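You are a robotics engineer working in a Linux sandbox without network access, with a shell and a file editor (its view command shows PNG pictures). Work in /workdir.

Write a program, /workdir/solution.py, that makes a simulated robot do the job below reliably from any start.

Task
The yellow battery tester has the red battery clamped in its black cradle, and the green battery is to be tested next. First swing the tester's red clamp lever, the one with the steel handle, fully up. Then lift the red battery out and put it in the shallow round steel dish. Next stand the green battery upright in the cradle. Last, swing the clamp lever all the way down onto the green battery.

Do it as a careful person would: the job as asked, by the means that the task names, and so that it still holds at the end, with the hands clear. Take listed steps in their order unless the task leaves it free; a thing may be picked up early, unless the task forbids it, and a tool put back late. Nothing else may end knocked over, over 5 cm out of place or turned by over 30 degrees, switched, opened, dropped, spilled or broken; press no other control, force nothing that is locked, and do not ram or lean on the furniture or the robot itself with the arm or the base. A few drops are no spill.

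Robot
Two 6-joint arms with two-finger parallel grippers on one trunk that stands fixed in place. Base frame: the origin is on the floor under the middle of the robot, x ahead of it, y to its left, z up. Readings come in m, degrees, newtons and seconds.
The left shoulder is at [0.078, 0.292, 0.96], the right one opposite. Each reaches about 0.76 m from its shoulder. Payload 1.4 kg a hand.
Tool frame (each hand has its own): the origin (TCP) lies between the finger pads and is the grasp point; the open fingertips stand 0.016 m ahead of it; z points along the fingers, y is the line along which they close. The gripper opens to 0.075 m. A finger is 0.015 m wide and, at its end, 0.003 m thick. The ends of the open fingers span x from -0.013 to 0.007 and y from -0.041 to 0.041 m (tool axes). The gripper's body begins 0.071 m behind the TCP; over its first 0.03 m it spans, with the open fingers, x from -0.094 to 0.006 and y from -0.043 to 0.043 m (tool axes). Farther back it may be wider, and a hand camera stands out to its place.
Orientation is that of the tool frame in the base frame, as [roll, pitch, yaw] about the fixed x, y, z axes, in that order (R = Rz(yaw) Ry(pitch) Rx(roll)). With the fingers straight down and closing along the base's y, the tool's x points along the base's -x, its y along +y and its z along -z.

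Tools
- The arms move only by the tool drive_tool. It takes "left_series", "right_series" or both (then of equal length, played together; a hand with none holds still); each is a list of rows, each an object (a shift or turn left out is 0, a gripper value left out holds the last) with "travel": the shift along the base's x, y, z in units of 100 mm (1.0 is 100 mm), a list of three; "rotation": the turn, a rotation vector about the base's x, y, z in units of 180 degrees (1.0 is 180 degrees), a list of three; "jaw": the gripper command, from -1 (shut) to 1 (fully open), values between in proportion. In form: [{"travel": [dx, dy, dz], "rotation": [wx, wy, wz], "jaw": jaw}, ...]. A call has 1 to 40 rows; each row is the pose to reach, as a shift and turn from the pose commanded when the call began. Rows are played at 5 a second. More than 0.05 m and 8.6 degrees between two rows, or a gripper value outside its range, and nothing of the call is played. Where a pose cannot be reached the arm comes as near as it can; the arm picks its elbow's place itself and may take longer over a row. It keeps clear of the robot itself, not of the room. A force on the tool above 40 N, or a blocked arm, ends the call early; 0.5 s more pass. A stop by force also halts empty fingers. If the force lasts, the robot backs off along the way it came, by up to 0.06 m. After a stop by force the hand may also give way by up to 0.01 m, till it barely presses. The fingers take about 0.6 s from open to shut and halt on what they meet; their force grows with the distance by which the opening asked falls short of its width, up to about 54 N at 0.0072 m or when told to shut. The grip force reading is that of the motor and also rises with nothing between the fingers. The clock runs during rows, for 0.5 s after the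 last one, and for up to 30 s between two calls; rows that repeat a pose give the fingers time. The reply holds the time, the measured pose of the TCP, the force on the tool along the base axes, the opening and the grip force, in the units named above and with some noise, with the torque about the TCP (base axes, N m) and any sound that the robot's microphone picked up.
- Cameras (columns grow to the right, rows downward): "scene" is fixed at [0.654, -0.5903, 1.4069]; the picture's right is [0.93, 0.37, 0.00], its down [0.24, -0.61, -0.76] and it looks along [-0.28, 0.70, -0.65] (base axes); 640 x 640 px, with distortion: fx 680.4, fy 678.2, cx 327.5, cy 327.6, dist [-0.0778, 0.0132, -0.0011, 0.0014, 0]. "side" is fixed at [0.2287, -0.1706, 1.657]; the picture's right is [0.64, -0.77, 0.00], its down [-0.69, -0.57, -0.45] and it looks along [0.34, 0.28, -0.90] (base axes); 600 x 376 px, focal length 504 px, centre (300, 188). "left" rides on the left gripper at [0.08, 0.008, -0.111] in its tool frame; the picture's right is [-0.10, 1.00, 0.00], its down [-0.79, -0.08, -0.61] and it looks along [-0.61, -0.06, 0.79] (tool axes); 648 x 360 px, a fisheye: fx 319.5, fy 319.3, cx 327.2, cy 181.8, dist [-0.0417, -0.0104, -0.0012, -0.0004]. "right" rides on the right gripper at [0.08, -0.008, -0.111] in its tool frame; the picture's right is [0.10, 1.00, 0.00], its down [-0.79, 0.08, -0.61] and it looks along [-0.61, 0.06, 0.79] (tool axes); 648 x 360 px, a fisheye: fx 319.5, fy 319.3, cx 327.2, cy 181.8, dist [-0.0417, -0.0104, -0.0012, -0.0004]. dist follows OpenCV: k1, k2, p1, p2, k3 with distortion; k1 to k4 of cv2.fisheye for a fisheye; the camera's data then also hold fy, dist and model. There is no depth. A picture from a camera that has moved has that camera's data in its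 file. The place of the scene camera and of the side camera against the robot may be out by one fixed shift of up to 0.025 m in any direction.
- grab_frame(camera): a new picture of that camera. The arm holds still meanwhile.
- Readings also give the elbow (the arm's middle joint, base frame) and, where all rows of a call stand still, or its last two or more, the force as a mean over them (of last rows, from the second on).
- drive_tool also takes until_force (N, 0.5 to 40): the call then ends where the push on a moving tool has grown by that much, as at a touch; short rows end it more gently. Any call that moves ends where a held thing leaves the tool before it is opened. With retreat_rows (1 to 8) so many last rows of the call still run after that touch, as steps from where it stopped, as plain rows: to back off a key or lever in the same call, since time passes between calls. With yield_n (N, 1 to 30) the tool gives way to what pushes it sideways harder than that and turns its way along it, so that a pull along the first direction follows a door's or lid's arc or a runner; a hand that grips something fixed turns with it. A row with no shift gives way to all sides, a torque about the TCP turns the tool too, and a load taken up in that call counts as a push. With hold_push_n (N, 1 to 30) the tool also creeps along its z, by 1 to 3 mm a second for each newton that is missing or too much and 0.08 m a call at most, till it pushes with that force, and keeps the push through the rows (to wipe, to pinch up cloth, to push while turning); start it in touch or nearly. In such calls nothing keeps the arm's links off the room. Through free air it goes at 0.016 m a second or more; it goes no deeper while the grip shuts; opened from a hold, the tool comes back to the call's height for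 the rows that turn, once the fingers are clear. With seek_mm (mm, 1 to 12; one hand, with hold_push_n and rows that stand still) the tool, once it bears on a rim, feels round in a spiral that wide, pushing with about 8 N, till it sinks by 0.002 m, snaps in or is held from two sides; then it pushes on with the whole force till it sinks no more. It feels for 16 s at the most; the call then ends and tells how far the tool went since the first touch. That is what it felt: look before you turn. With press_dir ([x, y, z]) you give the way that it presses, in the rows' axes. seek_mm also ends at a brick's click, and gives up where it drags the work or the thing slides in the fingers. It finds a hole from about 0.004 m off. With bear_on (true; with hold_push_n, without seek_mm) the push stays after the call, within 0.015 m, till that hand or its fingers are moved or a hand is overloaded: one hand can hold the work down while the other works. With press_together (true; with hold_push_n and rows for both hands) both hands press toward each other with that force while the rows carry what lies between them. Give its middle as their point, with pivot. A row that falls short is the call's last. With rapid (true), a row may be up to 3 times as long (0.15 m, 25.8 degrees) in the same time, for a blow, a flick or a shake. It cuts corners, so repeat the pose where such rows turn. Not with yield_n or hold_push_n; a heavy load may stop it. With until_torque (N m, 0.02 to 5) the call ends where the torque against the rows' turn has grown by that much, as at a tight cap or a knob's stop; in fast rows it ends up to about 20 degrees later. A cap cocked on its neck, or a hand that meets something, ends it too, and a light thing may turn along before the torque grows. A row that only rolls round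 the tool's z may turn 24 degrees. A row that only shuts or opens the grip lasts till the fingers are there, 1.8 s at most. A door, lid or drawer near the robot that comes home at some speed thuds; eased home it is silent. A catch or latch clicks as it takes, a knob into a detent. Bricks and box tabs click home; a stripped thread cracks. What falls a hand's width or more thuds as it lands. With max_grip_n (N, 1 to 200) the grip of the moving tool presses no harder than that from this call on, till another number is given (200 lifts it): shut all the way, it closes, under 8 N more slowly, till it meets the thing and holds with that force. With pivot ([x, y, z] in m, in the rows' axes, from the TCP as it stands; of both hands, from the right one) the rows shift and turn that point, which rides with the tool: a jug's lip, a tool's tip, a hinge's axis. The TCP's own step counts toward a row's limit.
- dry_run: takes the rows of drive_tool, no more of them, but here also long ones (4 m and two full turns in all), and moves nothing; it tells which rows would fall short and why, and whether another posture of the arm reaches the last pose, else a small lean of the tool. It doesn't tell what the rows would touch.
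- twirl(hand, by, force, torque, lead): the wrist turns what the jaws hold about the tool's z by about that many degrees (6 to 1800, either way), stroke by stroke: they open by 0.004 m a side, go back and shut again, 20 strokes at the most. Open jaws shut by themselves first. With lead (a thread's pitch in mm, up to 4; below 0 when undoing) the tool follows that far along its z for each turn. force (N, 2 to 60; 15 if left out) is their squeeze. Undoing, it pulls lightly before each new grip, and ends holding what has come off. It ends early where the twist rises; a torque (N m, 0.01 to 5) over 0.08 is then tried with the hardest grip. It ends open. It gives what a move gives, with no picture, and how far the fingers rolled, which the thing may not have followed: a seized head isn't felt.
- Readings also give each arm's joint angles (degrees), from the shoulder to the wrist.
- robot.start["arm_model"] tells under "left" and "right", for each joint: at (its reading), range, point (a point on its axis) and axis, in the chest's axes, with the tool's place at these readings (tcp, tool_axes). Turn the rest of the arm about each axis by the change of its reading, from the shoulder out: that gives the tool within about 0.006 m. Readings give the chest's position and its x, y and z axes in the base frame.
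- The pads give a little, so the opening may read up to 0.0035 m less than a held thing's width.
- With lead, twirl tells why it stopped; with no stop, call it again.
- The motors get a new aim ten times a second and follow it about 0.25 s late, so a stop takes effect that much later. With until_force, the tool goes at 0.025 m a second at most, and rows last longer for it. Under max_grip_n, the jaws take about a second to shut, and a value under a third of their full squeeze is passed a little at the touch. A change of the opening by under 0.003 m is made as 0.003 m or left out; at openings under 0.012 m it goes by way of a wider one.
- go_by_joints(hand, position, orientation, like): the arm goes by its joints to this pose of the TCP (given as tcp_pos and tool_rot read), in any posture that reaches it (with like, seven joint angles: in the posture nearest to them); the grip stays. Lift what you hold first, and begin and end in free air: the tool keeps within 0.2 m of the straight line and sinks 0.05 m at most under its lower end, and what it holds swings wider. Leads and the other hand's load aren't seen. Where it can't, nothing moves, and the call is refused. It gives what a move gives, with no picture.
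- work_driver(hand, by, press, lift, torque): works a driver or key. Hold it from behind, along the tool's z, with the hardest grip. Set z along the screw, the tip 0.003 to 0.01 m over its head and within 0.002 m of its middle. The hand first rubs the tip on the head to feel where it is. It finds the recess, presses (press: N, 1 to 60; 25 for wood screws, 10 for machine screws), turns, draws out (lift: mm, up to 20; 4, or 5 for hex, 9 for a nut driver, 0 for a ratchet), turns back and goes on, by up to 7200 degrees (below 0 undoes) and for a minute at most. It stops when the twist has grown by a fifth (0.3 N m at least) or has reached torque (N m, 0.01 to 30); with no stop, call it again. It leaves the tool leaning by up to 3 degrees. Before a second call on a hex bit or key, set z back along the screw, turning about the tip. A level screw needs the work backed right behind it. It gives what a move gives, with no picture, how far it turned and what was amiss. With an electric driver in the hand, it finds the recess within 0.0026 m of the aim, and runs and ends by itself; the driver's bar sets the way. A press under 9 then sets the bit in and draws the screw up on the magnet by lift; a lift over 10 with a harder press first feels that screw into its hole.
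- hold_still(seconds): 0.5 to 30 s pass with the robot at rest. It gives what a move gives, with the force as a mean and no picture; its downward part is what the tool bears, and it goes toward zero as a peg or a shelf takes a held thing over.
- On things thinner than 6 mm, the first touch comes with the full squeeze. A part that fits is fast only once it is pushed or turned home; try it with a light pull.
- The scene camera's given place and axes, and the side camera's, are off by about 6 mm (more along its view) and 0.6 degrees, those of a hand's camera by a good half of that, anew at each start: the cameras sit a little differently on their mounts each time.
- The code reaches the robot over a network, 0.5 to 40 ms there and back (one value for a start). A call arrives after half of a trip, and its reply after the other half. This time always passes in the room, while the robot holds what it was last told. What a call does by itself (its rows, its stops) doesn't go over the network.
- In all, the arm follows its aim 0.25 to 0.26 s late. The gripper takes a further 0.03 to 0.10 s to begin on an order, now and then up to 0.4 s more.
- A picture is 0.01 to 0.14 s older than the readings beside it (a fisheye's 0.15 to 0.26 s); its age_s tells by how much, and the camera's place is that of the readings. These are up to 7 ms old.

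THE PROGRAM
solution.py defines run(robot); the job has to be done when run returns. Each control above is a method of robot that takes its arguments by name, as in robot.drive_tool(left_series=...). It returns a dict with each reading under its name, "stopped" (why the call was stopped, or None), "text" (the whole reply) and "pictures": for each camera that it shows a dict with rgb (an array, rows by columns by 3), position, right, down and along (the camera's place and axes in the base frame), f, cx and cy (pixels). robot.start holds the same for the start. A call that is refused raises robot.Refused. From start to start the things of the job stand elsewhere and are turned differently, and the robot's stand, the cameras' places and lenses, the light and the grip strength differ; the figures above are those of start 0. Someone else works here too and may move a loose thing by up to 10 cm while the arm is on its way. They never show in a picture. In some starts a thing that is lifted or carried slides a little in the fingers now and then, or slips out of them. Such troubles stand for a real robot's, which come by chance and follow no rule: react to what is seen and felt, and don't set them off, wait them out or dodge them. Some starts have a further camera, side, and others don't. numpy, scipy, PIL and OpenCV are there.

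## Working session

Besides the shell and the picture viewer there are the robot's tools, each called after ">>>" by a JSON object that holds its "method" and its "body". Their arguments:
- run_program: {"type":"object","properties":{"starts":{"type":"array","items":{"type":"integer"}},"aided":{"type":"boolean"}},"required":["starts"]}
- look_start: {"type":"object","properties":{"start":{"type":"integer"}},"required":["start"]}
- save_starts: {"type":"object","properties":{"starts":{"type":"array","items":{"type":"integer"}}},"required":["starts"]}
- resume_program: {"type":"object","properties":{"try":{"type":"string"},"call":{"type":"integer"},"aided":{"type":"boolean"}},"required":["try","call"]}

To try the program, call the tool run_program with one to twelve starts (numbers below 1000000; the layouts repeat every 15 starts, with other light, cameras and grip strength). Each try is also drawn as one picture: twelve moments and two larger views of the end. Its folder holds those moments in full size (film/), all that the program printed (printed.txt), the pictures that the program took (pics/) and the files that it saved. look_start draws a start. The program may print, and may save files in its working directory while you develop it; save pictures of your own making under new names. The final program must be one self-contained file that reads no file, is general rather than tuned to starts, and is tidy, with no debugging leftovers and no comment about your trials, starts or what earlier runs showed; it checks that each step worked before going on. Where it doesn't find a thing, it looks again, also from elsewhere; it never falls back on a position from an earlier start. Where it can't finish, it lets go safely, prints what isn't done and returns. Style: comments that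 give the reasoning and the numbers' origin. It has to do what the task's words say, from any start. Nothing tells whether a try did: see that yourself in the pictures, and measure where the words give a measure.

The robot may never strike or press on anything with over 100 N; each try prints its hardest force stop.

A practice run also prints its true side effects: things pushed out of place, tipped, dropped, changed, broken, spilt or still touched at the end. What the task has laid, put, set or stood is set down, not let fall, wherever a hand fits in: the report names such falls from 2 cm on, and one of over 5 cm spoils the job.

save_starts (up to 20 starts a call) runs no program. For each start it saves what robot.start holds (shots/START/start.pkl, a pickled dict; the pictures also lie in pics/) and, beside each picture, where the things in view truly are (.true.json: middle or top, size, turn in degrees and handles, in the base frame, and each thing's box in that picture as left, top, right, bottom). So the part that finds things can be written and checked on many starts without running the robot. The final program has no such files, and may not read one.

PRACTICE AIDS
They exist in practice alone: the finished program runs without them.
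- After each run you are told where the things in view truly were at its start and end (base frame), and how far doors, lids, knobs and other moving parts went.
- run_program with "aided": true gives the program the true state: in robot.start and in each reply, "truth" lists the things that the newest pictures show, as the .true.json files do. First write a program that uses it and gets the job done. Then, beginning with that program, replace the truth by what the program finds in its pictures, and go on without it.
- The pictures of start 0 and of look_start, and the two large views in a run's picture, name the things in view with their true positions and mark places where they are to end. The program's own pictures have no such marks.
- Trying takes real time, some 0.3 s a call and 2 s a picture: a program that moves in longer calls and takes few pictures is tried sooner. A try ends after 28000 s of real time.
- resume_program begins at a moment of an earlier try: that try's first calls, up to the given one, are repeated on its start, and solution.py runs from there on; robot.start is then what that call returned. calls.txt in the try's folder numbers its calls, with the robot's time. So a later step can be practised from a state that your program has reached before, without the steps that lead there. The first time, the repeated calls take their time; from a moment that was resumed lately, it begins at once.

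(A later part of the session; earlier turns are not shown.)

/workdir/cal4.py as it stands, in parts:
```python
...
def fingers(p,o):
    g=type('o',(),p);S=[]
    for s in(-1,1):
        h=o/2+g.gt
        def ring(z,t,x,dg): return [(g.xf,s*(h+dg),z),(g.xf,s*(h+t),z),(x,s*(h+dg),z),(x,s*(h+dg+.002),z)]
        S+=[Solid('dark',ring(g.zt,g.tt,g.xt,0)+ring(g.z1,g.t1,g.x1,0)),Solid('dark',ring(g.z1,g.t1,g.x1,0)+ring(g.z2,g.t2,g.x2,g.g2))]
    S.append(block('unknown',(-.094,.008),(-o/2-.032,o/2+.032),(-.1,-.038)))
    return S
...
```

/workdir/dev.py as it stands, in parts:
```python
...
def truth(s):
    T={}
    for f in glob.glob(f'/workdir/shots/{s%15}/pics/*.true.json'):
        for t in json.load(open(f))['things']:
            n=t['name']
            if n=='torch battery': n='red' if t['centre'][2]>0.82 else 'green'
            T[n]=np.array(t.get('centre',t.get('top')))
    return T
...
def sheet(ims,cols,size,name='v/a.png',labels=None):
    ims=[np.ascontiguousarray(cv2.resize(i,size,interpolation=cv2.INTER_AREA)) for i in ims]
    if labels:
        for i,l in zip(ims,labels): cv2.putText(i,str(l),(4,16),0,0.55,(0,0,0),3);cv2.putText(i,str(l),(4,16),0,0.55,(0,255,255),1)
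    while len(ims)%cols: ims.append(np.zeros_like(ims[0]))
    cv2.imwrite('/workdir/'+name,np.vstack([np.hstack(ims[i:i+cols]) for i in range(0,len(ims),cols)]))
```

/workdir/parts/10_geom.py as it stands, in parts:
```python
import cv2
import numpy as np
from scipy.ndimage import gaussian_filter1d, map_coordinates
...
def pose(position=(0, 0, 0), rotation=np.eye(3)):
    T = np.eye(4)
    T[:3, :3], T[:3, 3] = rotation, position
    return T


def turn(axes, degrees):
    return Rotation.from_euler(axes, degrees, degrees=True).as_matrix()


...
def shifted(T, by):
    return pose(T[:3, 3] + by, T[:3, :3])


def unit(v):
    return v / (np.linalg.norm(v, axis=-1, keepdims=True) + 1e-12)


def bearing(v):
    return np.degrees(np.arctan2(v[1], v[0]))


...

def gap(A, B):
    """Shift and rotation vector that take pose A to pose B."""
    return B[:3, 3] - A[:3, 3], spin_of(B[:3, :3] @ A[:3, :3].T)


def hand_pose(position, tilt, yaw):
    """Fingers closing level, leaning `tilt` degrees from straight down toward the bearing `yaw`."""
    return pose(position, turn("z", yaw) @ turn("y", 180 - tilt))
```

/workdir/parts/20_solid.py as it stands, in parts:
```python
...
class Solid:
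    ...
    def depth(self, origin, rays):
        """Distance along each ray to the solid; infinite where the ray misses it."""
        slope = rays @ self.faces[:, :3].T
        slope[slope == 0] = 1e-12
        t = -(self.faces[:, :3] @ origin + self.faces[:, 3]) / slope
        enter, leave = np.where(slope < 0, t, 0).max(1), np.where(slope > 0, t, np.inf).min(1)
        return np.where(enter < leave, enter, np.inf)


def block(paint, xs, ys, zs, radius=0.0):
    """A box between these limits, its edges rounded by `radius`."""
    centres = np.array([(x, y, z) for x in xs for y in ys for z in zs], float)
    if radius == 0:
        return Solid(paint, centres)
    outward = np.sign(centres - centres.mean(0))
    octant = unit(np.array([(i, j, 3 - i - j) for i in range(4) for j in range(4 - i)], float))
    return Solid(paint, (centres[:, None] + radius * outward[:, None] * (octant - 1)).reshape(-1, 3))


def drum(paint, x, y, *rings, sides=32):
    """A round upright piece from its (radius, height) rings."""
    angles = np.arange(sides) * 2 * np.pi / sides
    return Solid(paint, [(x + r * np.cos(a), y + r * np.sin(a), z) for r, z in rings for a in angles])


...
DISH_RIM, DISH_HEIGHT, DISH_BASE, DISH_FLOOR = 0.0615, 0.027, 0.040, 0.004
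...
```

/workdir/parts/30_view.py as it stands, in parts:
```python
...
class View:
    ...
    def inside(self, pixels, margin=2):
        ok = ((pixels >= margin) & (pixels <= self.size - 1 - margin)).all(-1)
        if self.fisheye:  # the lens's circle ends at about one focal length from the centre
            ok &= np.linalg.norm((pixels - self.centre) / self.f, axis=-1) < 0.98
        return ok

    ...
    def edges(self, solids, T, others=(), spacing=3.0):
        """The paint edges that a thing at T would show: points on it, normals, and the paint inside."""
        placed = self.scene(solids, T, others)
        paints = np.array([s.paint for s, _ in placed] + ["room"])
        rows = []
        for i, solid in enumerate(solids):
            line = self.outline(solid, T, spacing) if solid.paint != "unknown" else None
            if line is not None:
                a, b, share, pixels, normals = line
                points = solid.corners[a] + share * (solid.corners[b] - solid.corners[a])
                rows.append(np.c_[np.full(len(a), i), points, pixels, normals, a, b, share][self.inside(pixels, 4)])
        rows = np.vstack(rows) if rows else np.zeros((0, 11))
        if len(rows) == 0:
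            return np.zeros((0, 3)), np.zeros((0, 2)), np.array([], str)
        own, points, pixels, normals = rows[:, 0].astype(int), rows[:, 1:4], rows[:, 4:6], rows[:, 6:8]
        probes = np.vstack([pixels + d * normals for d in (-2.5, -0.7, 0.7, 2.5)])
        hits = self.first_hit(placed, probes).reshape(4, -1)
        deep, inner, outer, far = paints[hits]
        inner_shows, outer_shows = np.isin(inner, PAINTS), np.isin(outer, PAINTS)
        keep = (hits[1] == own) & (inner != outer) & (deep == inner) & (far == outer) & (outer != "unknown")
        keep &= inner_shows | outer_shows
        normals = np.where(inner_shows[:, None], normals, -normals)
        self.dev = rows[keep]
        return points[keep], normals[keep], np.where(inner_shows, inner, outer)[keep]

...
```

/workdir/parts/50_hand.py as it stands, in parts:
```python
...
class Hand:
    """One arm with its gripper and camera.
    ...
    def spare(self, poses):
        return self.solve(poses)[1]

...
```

View /workdir/start0/pics/000_scene.png

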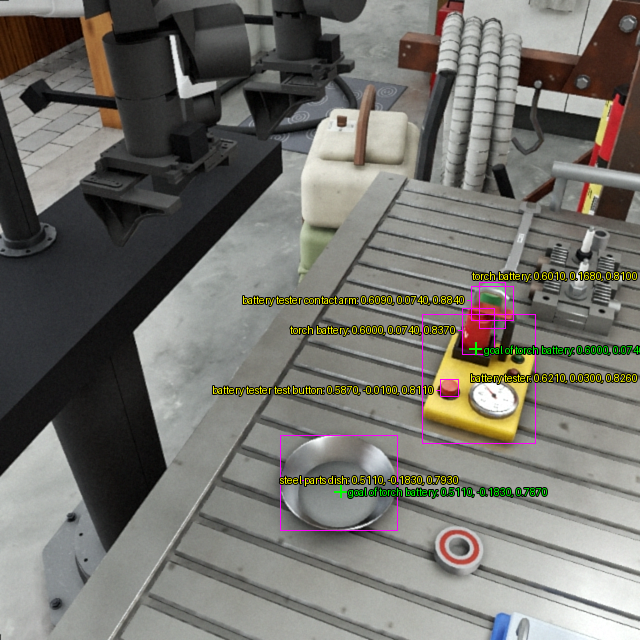

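```bash
cd /workdir; cat t_find.py; python3 -c "
from dev import *
for s in range(15):
    T=truth(s)
    c=T['battery tester cradle']
    print(s,'cradle',c[:2],'green rel',(T['green']-c)[:2] if 'green' in T else None,'dish',[ (k,v[:2]) for k,v in T.items() if 'dish' in k or 'tray' in k])
print(truth(0))
import pickle
st=pickle.load(open('shots/0/start.pkl','rb'));print(st.keys());print(st['arm_model']['left']);print(st['text'][:1500])
"; cat runs/006_start8/calls.txt | head -20; ls runs/006_start8
```

```text
from dev import *
import time
class Rb: pass
for s in map(int,sys.argv[1:]):
    st=pickle.load(open(f'shots/{s}/start.pkl','rb'));tr=truth(s);rb=Rb();rb.start=st
    for c in st['pictures']:
        t0=time.time()
        if c in('left','right'): h=Hand(rb,c);v=h.see(st['pictures'][c]);sl=[.03,.03,.012,3,3,20]
        else: v=View(st['pictures'][c]);sl=[.03,.03,.02,.7,.7,20]
        f=find_tester(v,1,'red',sl);t1=time.time()
        W=pose(tr['battery tester cradle']-(0,0,.027));out=f'{s:2d} {c:5s}'
        if f:
            out+=' T %s %.1f n%d'%((1000*(f[0]-W)[:3,3]).round(),bearing(f[0][:3,0]),f[1]);v.T=W@inv(f[0])@v.T
            a=find_lever(v,W,[(TESTER,W),(CELL['red'],seat(W))]);out+=' lev %s'%(a and round(a,1))
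        else: out+=' T none'
        oth=[(TESTER,W)]+tester_parts(W,1,'red')
        g=find_cells(v,'green',oth);t2=time.time()
        out+=' G '+' '.join('%s z%.1f m%.2f'%((1000*(T[:3,3]-tr['green'])).round(),T[2,2],m) for T,m in g)
        d,sc=find_dish(v,oth);out+=' D %s %.2f'%(d is not None and (1000*(d-tr['steel parts dish'])[:2]).round(),sc)
        print(out,' t %.1f %.1f %.1f'%(t1-t0,t2-t1,time.time()-t2),flush=True)
0 cradle [0.6   0.074] green rel [0.001 0.094] dish [('steel parts dish', array([ 0.511, -0.183]))]
1 cradle [0.5   0.143] green rel [-0.144  0.148] dish [('steel parts dish', array([ 0.368, -0.18 ]))]
2 cradle [ 0.549 -0.039] green rel [0.001 0.119] dish [('steel parts dish', array([ 0.46, -0.26]))]
3 cradle [0.549 0.011] green rel [0.001 0.119] dish [('steel parts dish', array([ 0.46, -0.21]))]
4 cradle [0.5   0.154] green rel [-0.034  0.147] dish [('steel parts dish', array([ 0.313, -0.014]))]
5 cradle [0.55  0.102] green rel [-0.078  0.086] dish [('steel parts dish', array([ 0.375, -0.169]))]
6 cradle [0.45  0.118] green rel [-0.074 -0.008] dish [('steel parts dish', array([ 0.287, -0.153]))]
7 cradle [0.5   0.038] green rel [-0.04   0.196] dish [('steel parts dish', array([ 0.366, -0.067]))]
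8 cradle [0.5   0.092] green rel [-0.073  0.073] dish [('steel parts dish', array([ 0.348, -0.19 ]))]
9 cradle [0.549 0.161] green rel [0.001 0.119] dish [('steel parts dish', array([ 0.46, -0.06]))]
10 cradle [0.5   0.178] green rel [-0.03   0.147] dish [('steel parts dish', array([ 0.294, -0.092]))]
11 cradle [0.499 0.061] green rel [0.001 0.119] dish [('steel parts dish', array([ 0.41, -0.16]))]
12 cradle [0.5   0.095] green rel [-0.029  0.149] dish [('steel parts dish', array([ 0.409, -0.262]))]
13 cradle [0.599 0.111] green rel [0.001 0.119] dish [('steel parts dish', array([ 0.51, -0.11]))]
14 cradle [0.599 0.061] green rel [0.001 0.119] dish [('steel parts dish', array([ 0.51, -0.16]))]
{'battery tester contact arm': array([0.609, 0.074, 0.884]), 'red': array([0.6  , 0.074, 0.837]), 'steel parts dish': array([ 0.511, -0.183,  0.793]), 'green': array([0.601, 0.168, 0.81 ]), 'battery tester cradle': array([0.6  , 0.074, 0.807]), 'battery tester test button': array([ 0.587, -0.01 ,  0.811]), 'battery tester': array([0.621, 0.03 , 0.826])}
dict_keys(['stopped', 'text', 'time', 'left_tcp_pos', 'left_tool_rot', 'left_ft_force', 'left_ft_torque', 'left_opening', 'left_grip_force', 'left_joint angles', 'left_elbow', 'right_tcp_pos', 'right_tool_rot', 'right_ft_force', 'right_ft_torque', 'right_opening', 'right_grip_force', 'right_joint angles', 'right_elbow', 'chest position', 'chest axes', 'pictures', 'arm_model'])
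{'at': [24.44, 5.24, 0.0, 88.82, 86.74, 90.09, 24.35], 'range': [[-148.0, 173.0], [-88.0, 118.0], [0.0, 0.0], [2.0, 175.0], [-88.0, 88.0], [2.0, 178.0], [-118.0, 118.0]], 'point': [[0.06, 0.3, -0.0409], [0.0782, 0.2917, 0.0], [0.0782, 0.2917, 0.0], [0.1001, 0.2817, 0.2629], [0.3265, 0.1789, 0.3054], [0.3615, 0.163, 0.2309], [0.3252, 0.1796, 0.1961]], 'axis': [[0.0, 0.0, -1.0], [0.4137, 0.9104, 0.0], [0.0, 0.0, 0.0], [0.4137, 0.9104, 0.0], [0.4137, 0.9104, 0.0], [0.9103, -0.4137, -0.0139], [0.012, -0.0072, 0.9999]], 'slides': [False, False, False, False, False, False, False], 'tcp': [0.2796, 0.1806, 0.0657], 'tool_axes': [[-0.9999, 0.0014, 0.012], [0.0015, 1.0, 0.0072], [-0.012, 0.0072, -0.9999]]}
time: 0.0
left_tcp_pos: [0.2796, 0.1803, 1.0256]
left_tool_rot: [179.6, -0.7, 179.9]
left_ft_force: [0.1, -0.5, -0.4]
left_ft_torque: [0.01, 0.05, -0.01]
left_opening: 0.0751
left_grip_force: 0.0
left_joint angles: [24.4, 5.2, 0.0, 88.8, 86.7, 90.1, 24.4]
left_elbow: [0.1, 0.282, 1.2228]
right_tcp_pos: [0.2526, -0.1053, 1.0262]
right_tool_rot: [-179.9, 0.2, -179.9]
right_ft_force: [0.2, -0.2, 0.1]
right_ft_torque: [-0.02, -0.01, -0.01]
right_opening: 0.0751
right_grip_force: 0.0
right_joint angles: [39.6, 8.3, 0.0, 85.1, 86.6, 90.2, 39.5]
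right_elbow: [0.1051, -0.263, 1.2211]
chest position: [0.0001, 0.0001, 0.9599]
chest axes: [[1.0, -0.0002, 0.0], [0.0002, 1.0, 0.0], [0.0, 0.0, 1.0]]
1 2.3 s drive_tool
2 4.4 s drive_tool
3 6.1 s drive_tool
4 7.6 s drive_tool
5 9.3 s drive_tool
6 11.3 s drive_tool
7 13.0 s drive_tool
8 14.7 s drive_tool
9 16.4 s drive_tool
10 18.1 s drive_tool
11 19.8 s drive_tool
12 20.9 s drive_tool
13 22.4 s drive_tool
14 24.1 s drive_tool
15 25.4 s drive_tool
16 27.2 s drive_tool
17 28.7 s drive_tool
18 30.4 s drive_tool
19 32.3 s drive_tool
20 34.0 s drive_tool
calls.txt
film
film.png
log.pkl
pics
printed.txt
solution.py
```

```bash
cd /workdir; ls runs/*/pics | head -120 | tr '\n' ' '; python3 -c "
from dev import *
fs=sorted(glob.glob('runs/006_start13/pics/*left.png'))[:3]+sorted(glob.glob('runs/005_start8/pics/*left.png'))[1:12:2]+sorted(glob.glob('runs/006_start8/pics/*right.png'))[:3]
print(fs)
sheet([cv2.imread(f)[::-1,::-1] for f in fs][:9],3,(648,360))"
```

```text
runs/002_start11/pics: 000_left.json 000_left.png 000_right.json 000_right.png 000_scene.json 000_scene.png 000_side.json 000_side.png 003_left.json 003_left.png 007_left.json 007_left.png 008_scene.json 008_scene.png 011_left.json 011_left.png 012_scene.json 012_scene.png 015_left.json 015_left.png 016_scene.json 016_scene.png 019_left.json 019_left.png 023_left.json 023_left.png 026_left.json 026_left.png 029_left.json 029_left.png 032_left.json 032_left.png 034_left.json 034_left.png 035_scene.json 035_scene.png  runs/003_start13/pics: 000_left.json 000_left.png 000_right.json 000_right.png 000_scene.json 000_scene.png 000_side.json 000_side.png 005_left.json 005_left.png 008_left.json 008_left.png 012_left.json 012_left.png 014_left.json 014_left.png 017_left.json 017_left.png 018_scene.json 018_scene.png 020_left.json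 020_left.png 022_left.json 022_left.png 024_left.json 024_left.png 025_scene.json 025_scene.png 027_left.json 027_left.png 029_left.json 029_left.png 031_left.json 031_left.png 032_scene.json 032_scene.png 034_left.json 034_left.png 036_left.json 036_left.png 038_left.json 038_left.png 039_scene.json 039_scene.png 041_left.json 041_left.png 043_left.json 043_left.png 045_left.json 045_left.png 046_scene.json 046_scene.png 048_left.json 048_left.png 050_left.json 050_left.png 052_left.json 052_left.png 053_scene.json 053_scene.png 055_left.json 055_left.png 057_left.json 057_left.png 060_left.json 060_left.png 061_scene.json 061_scene.png  runs/003_start3/pics: 000_left.json 000_left.png 000_right.json 000_right.png 000_scene.json 000_scene.png 000_side.json 000_side.png 004_left.json 004_left.png 007_left.json ['runs/006_start13/pics/000_left.png', 'runs/005_start8/pics/025_left.png', 'runs/005_start8/pics/034_left.png', 'runs/005_start8/pics/039_left.png', 'runs/005_start8/pics/043_left.png', 'runs/005_start8/pics/051_left.png', 'runs/005_start8/pics/055_left.png', 'runs/006_start8/pics/000_right.png', 'runs/006_start8/pics/093_right.png', 'runs/006_start8/pics/097_right.png']
```

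View /workdir/v/a.png

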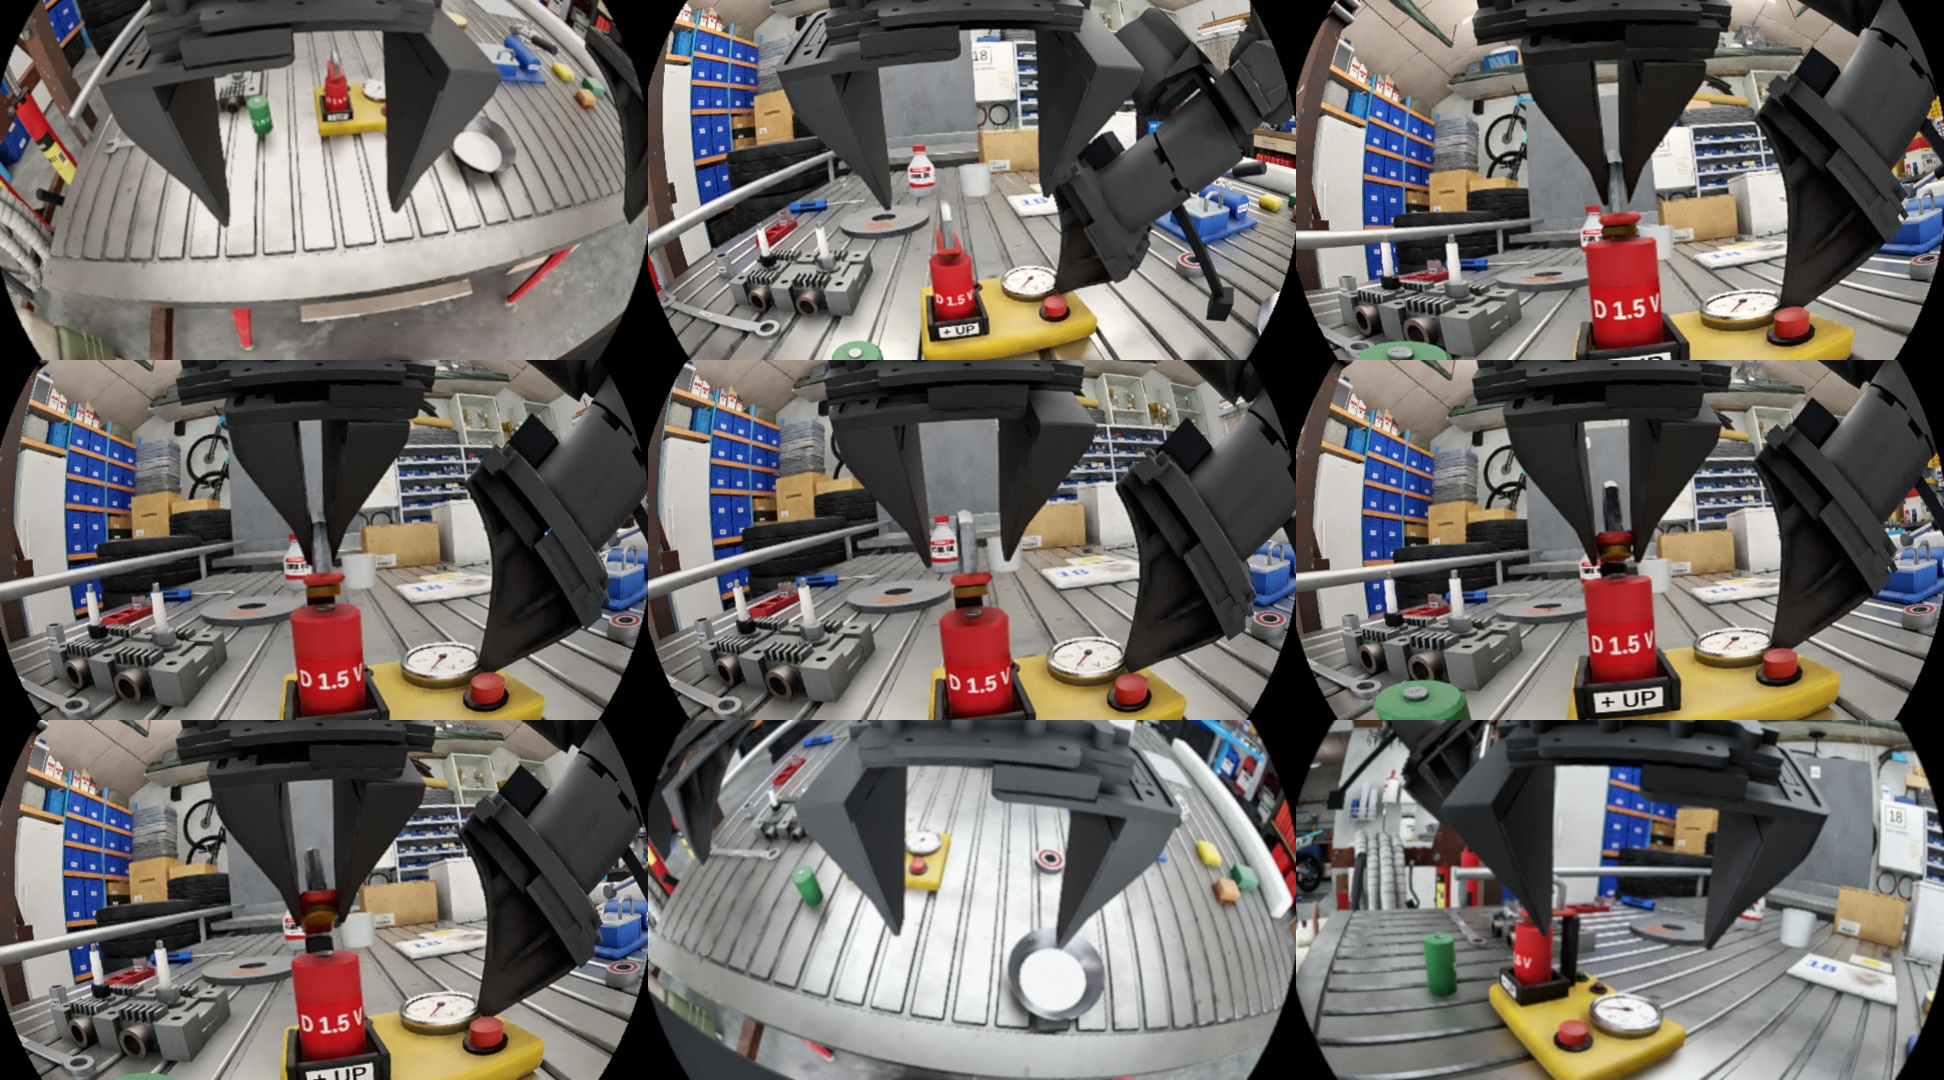

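```bash
cd /workdir; mkdir -p old; mv parts/90_main.py old/90_main_exp.py
python3 - <<'E'
import re
p='/workdir/parts/30_view.py';s=open(p).read()
s=s.replace("np.c_[np.full(len(a), i), points, pixels, normals, a, b, share]","np.c_[np.full(len(a), i), points, pixels, normals]").replace("np.zeros((0, 11))","np.zeros((0, 8))").replace("        self.dev = rows[keep]\n","")
open(p,'w').write(s)
p='/workdir/parts/20_solid.py';s=open(p).read()
s=s.replace('''        return np.where(enter < leave, enter, np.inf)
''','''        return np.where(enter < leave, enter, np.inf)

    def distance(self, points):
        """How far the points lie outside (a little too low off edges); below 0 inside."""
        return (points @ self.faces[:, :3].T + self.faces[:, 3]).max(1)

    @cached_property
    def cloud(self):
        """Points on the surface, about 8 mm apart."""
        axes = [np.linspace(low, high, int((high - low) / 0.008) + 2)
                for low, high in zip(self.corners.min(0), self.corners.max(0))]
        grid = np.stack(np.meshgrid(*axes), -1).reshape(-1, 3)
        return np.vstack([self.corners[::3], grid[np.abs(self.distance(grid) + 0.002) < 0.003]])
''')
s+='''

# What else of a hand can touch things, from the robot's description and pictures of the other hand.
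HAND_BODY = [
    block("unknown", (-0.094, 0.008), (-0.055, 0.055), (-0.105, -0.062)),
    block("unknown", (-0.085, 0.0), (-0.04, 0.04), (-0.24, -0.105)),  # wrist
    block("unknown", (0.0, 0.1), (-0.027, 0.027), (-0.13, -0.092)),  # the camera on its stalk
]
DISH = [drum("plain", 0, 0, (DISH_BASE, 0), (DISH_RIM, DISH_HEIGHT))]
'''
open(p,'w').write(s)
p='/workdir/parts/10_geom.py';s=open(p).read()
s=s.replace("import cv2\n","from functools import cached_property\n\nimport cv2\n",1)
s=s.replace('''def unit(v):''','''def backed(T, distance):
    """A tool pose drawn back along its fingers."""
    return shifted(T, -distance * T[:3, 2])


def placed(rotation, tool_point, point):
    """The tool pose with that rotation which has `tool_point` at `point`."""
    return pose(point - rotation @ tool_point, rotation)


def unit(v):''')
s=s.replace('''def gap(A, B):''','''def lean(T):
    """Degrees between a pose's z and the vertical."""
    return np.degrees(np.arccos(np.clip(T[2, 2], -1, 1)))


def apart(a, b):
    """The level distance between two points."""
    return np.hypot(a[0] - b[0], a[1] - b[1])


def gap(A, B):''')
s=s.replace('''def hand_pose(position, tilt, yaw):
    """Fingers closing level, leaning `tilt` degrees from straight down toward the bearing `yaw`."""
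    return pose(position, turn("z", yaw) @ turn("y", 180 - tilt))
''','''def aim(tilt, yaw):
    """Fingers closing level, leaning `tilt` degrees from straight down toward the bearing `yaw`."""
    return turn("z", yaw) @ turn("y", 180 - tilt)
''')
open(p,'w').write(s)
E
grep -n "placed\b" parts/*.py | head -30; cat > t_reach.py <<'E'
from dev import *
class Rb: pass
st=pickle.load(open('shots/0/start.pkl','rb'));rb=Rb();rb.start=st
L,R=Hand(rb,'left'),Hand(rb,'right')
for s in range(15):
    tr=truth(s);c=tr['battery tester cradle'];d=tr['steel parts dish'];g=tr['green']
    out=f'{s:2d}'
    for h,name,a,b in((R,'R red',c+(0,0,.042),d+(0,0,.035)),(L,'L red',c+(0,0,.042),d+(0,0,.035)),(L,'L green',g+(0,0,.013),c+(0,0,.042))):
        out+=' | '+name
        for t in (30,40,50):
            sp=[]
            for p in (a,b):
                y0=bearing(p-h.arm.points[0])
                sp.append(h.spare([pose(p,aim(t,y0)),pose(p+(0,0,.03),aim(t,y0))]).min())
            out+=' %d/%d'%tuple(sp)
        out+=' yaw %d'%bearing(a-h.arm.points[0])
    print(out)
E
python3 t_reach.py
```

```text
parts/10_geom.py:49:def placed(rotation, tool_point, point):
parts/30_view.py:75:    def first_hit(self, placed, pixels):
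parts/30_view.py:79:        for i, (solid, T) in enumerate(placed):
parts/30_view.py:109:        placed = self.scene(solids, T, others)
parts/30_view.py:110:        paints = np.array([s.paint for s, _ in placed] + ["room"])
parts/30_view.py:123:        hits = self.first_hit(placed, probes).reshape(4, -1)
parts/30_view.py:195:        placed = self.scene(solids, T, others)
parts/30_view.py:196:        hits = self.first_hit(placed, np.c_[u.ravel(), v.ravel()] + (stride - 1) / 2).reshape(u.shape)
parts/30_view.py:198:        paints = np.array([s.paint for s, _ in placed] + ["room"])[hits]
parts/50_hand.py:84:        self.offset, self.twist, self.placed = np.zeros(3), np.eye(3), False
parts/50_hand.py:113:        self.placed = True
 0 | R red -10/26 -10/21 15/17 yaw 34 | L red 10/-10 22/-10 29/15 yaw -22 | L green 20/10 28/22 27/29 yaw -13
 1 | R red -10/12 12/8 22/4 yaw 45 | L red 27/17 22/26 17/29 yaw -19 | L green 8/27 4/22 0/17 yaw -1
 2 | R red 19/19 27/14 28/10 yaw 28 | L red 4/-10 20/-10 27/-10 yaw -34 | L green 24/4 30/20 25/27 yaw -24
 3 | R red 12/20 23/15 30/11 yaw 32 | L red 16/-10 25/-10 29/18 yaw -30 | L green 27/16 27/25 23/29 yaw -19
 4 | R red -10/17 9/12 21/8 yaw 45 | L red 27/19 22/14 17/10 yaw -18 | L green 19/27 15/22 11/17 yaw 0
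 5 | R red -10/13 8/9 20/5 yaw 39 | L red 24/18 30/27 24/28 yaw -22 | L green 21/24 17/30 13/24 yaw -15
 6 | R red 15/7 24/3 30/0 yaw 46 | L red 23/29 18/26 14/21 yaw -25 | L green 15/23 11/18 7/14 yaw -31
 7 | R red 19/17 27/13 28/9 yaw 37 | L red 27/28 27/23 22/18 yaw -30 | L green 19/27 15/27 10/22 yaw -9
 8 | R red 8/10 21/6 28/2 yaw 41 | L red 30/17 24/26 19/29 yaw -25 | L green 18/30 13/24 9/19 yaw -20
 9 | R red -10/26 -10/21 9/17 yaw 43 | L red 27/24 27/30 22/25 yaw -15 | L green 29/27 24/27 19/22 yaw -2
10 | R red -10/10 -10/6 17/2 yaw 47 | L red 26/25 21/20 16/16 yaw -15 | L green 20/26 15/21 11/16 yaw 3
11 | R red 16/16 25/12 29/8 yaw 39 | L red 29/15 26/24 21/30 yaw -28 | L green 25/29 20/26 16/21 yaw -15
12 | R red 7/14 21/9 28/5 yaw 41 | L red 30/-10 24/-10 19/15 yaw -24 | L green 20/30 15/24 11/19 yaw -7
13 | R red -10/29 -10/24 6/19 yaw 37 | L red 15/-10 24/18 30/26 yaw -19 | L green 23/15 30/24 26/30 yaw -7
14 | R red -10/27 -10/22 17/17 yaw 33 | L red 8/-10 21/5 28/19 yaw -23 | L green 21/8 29/21 27/28 yaw -12
```

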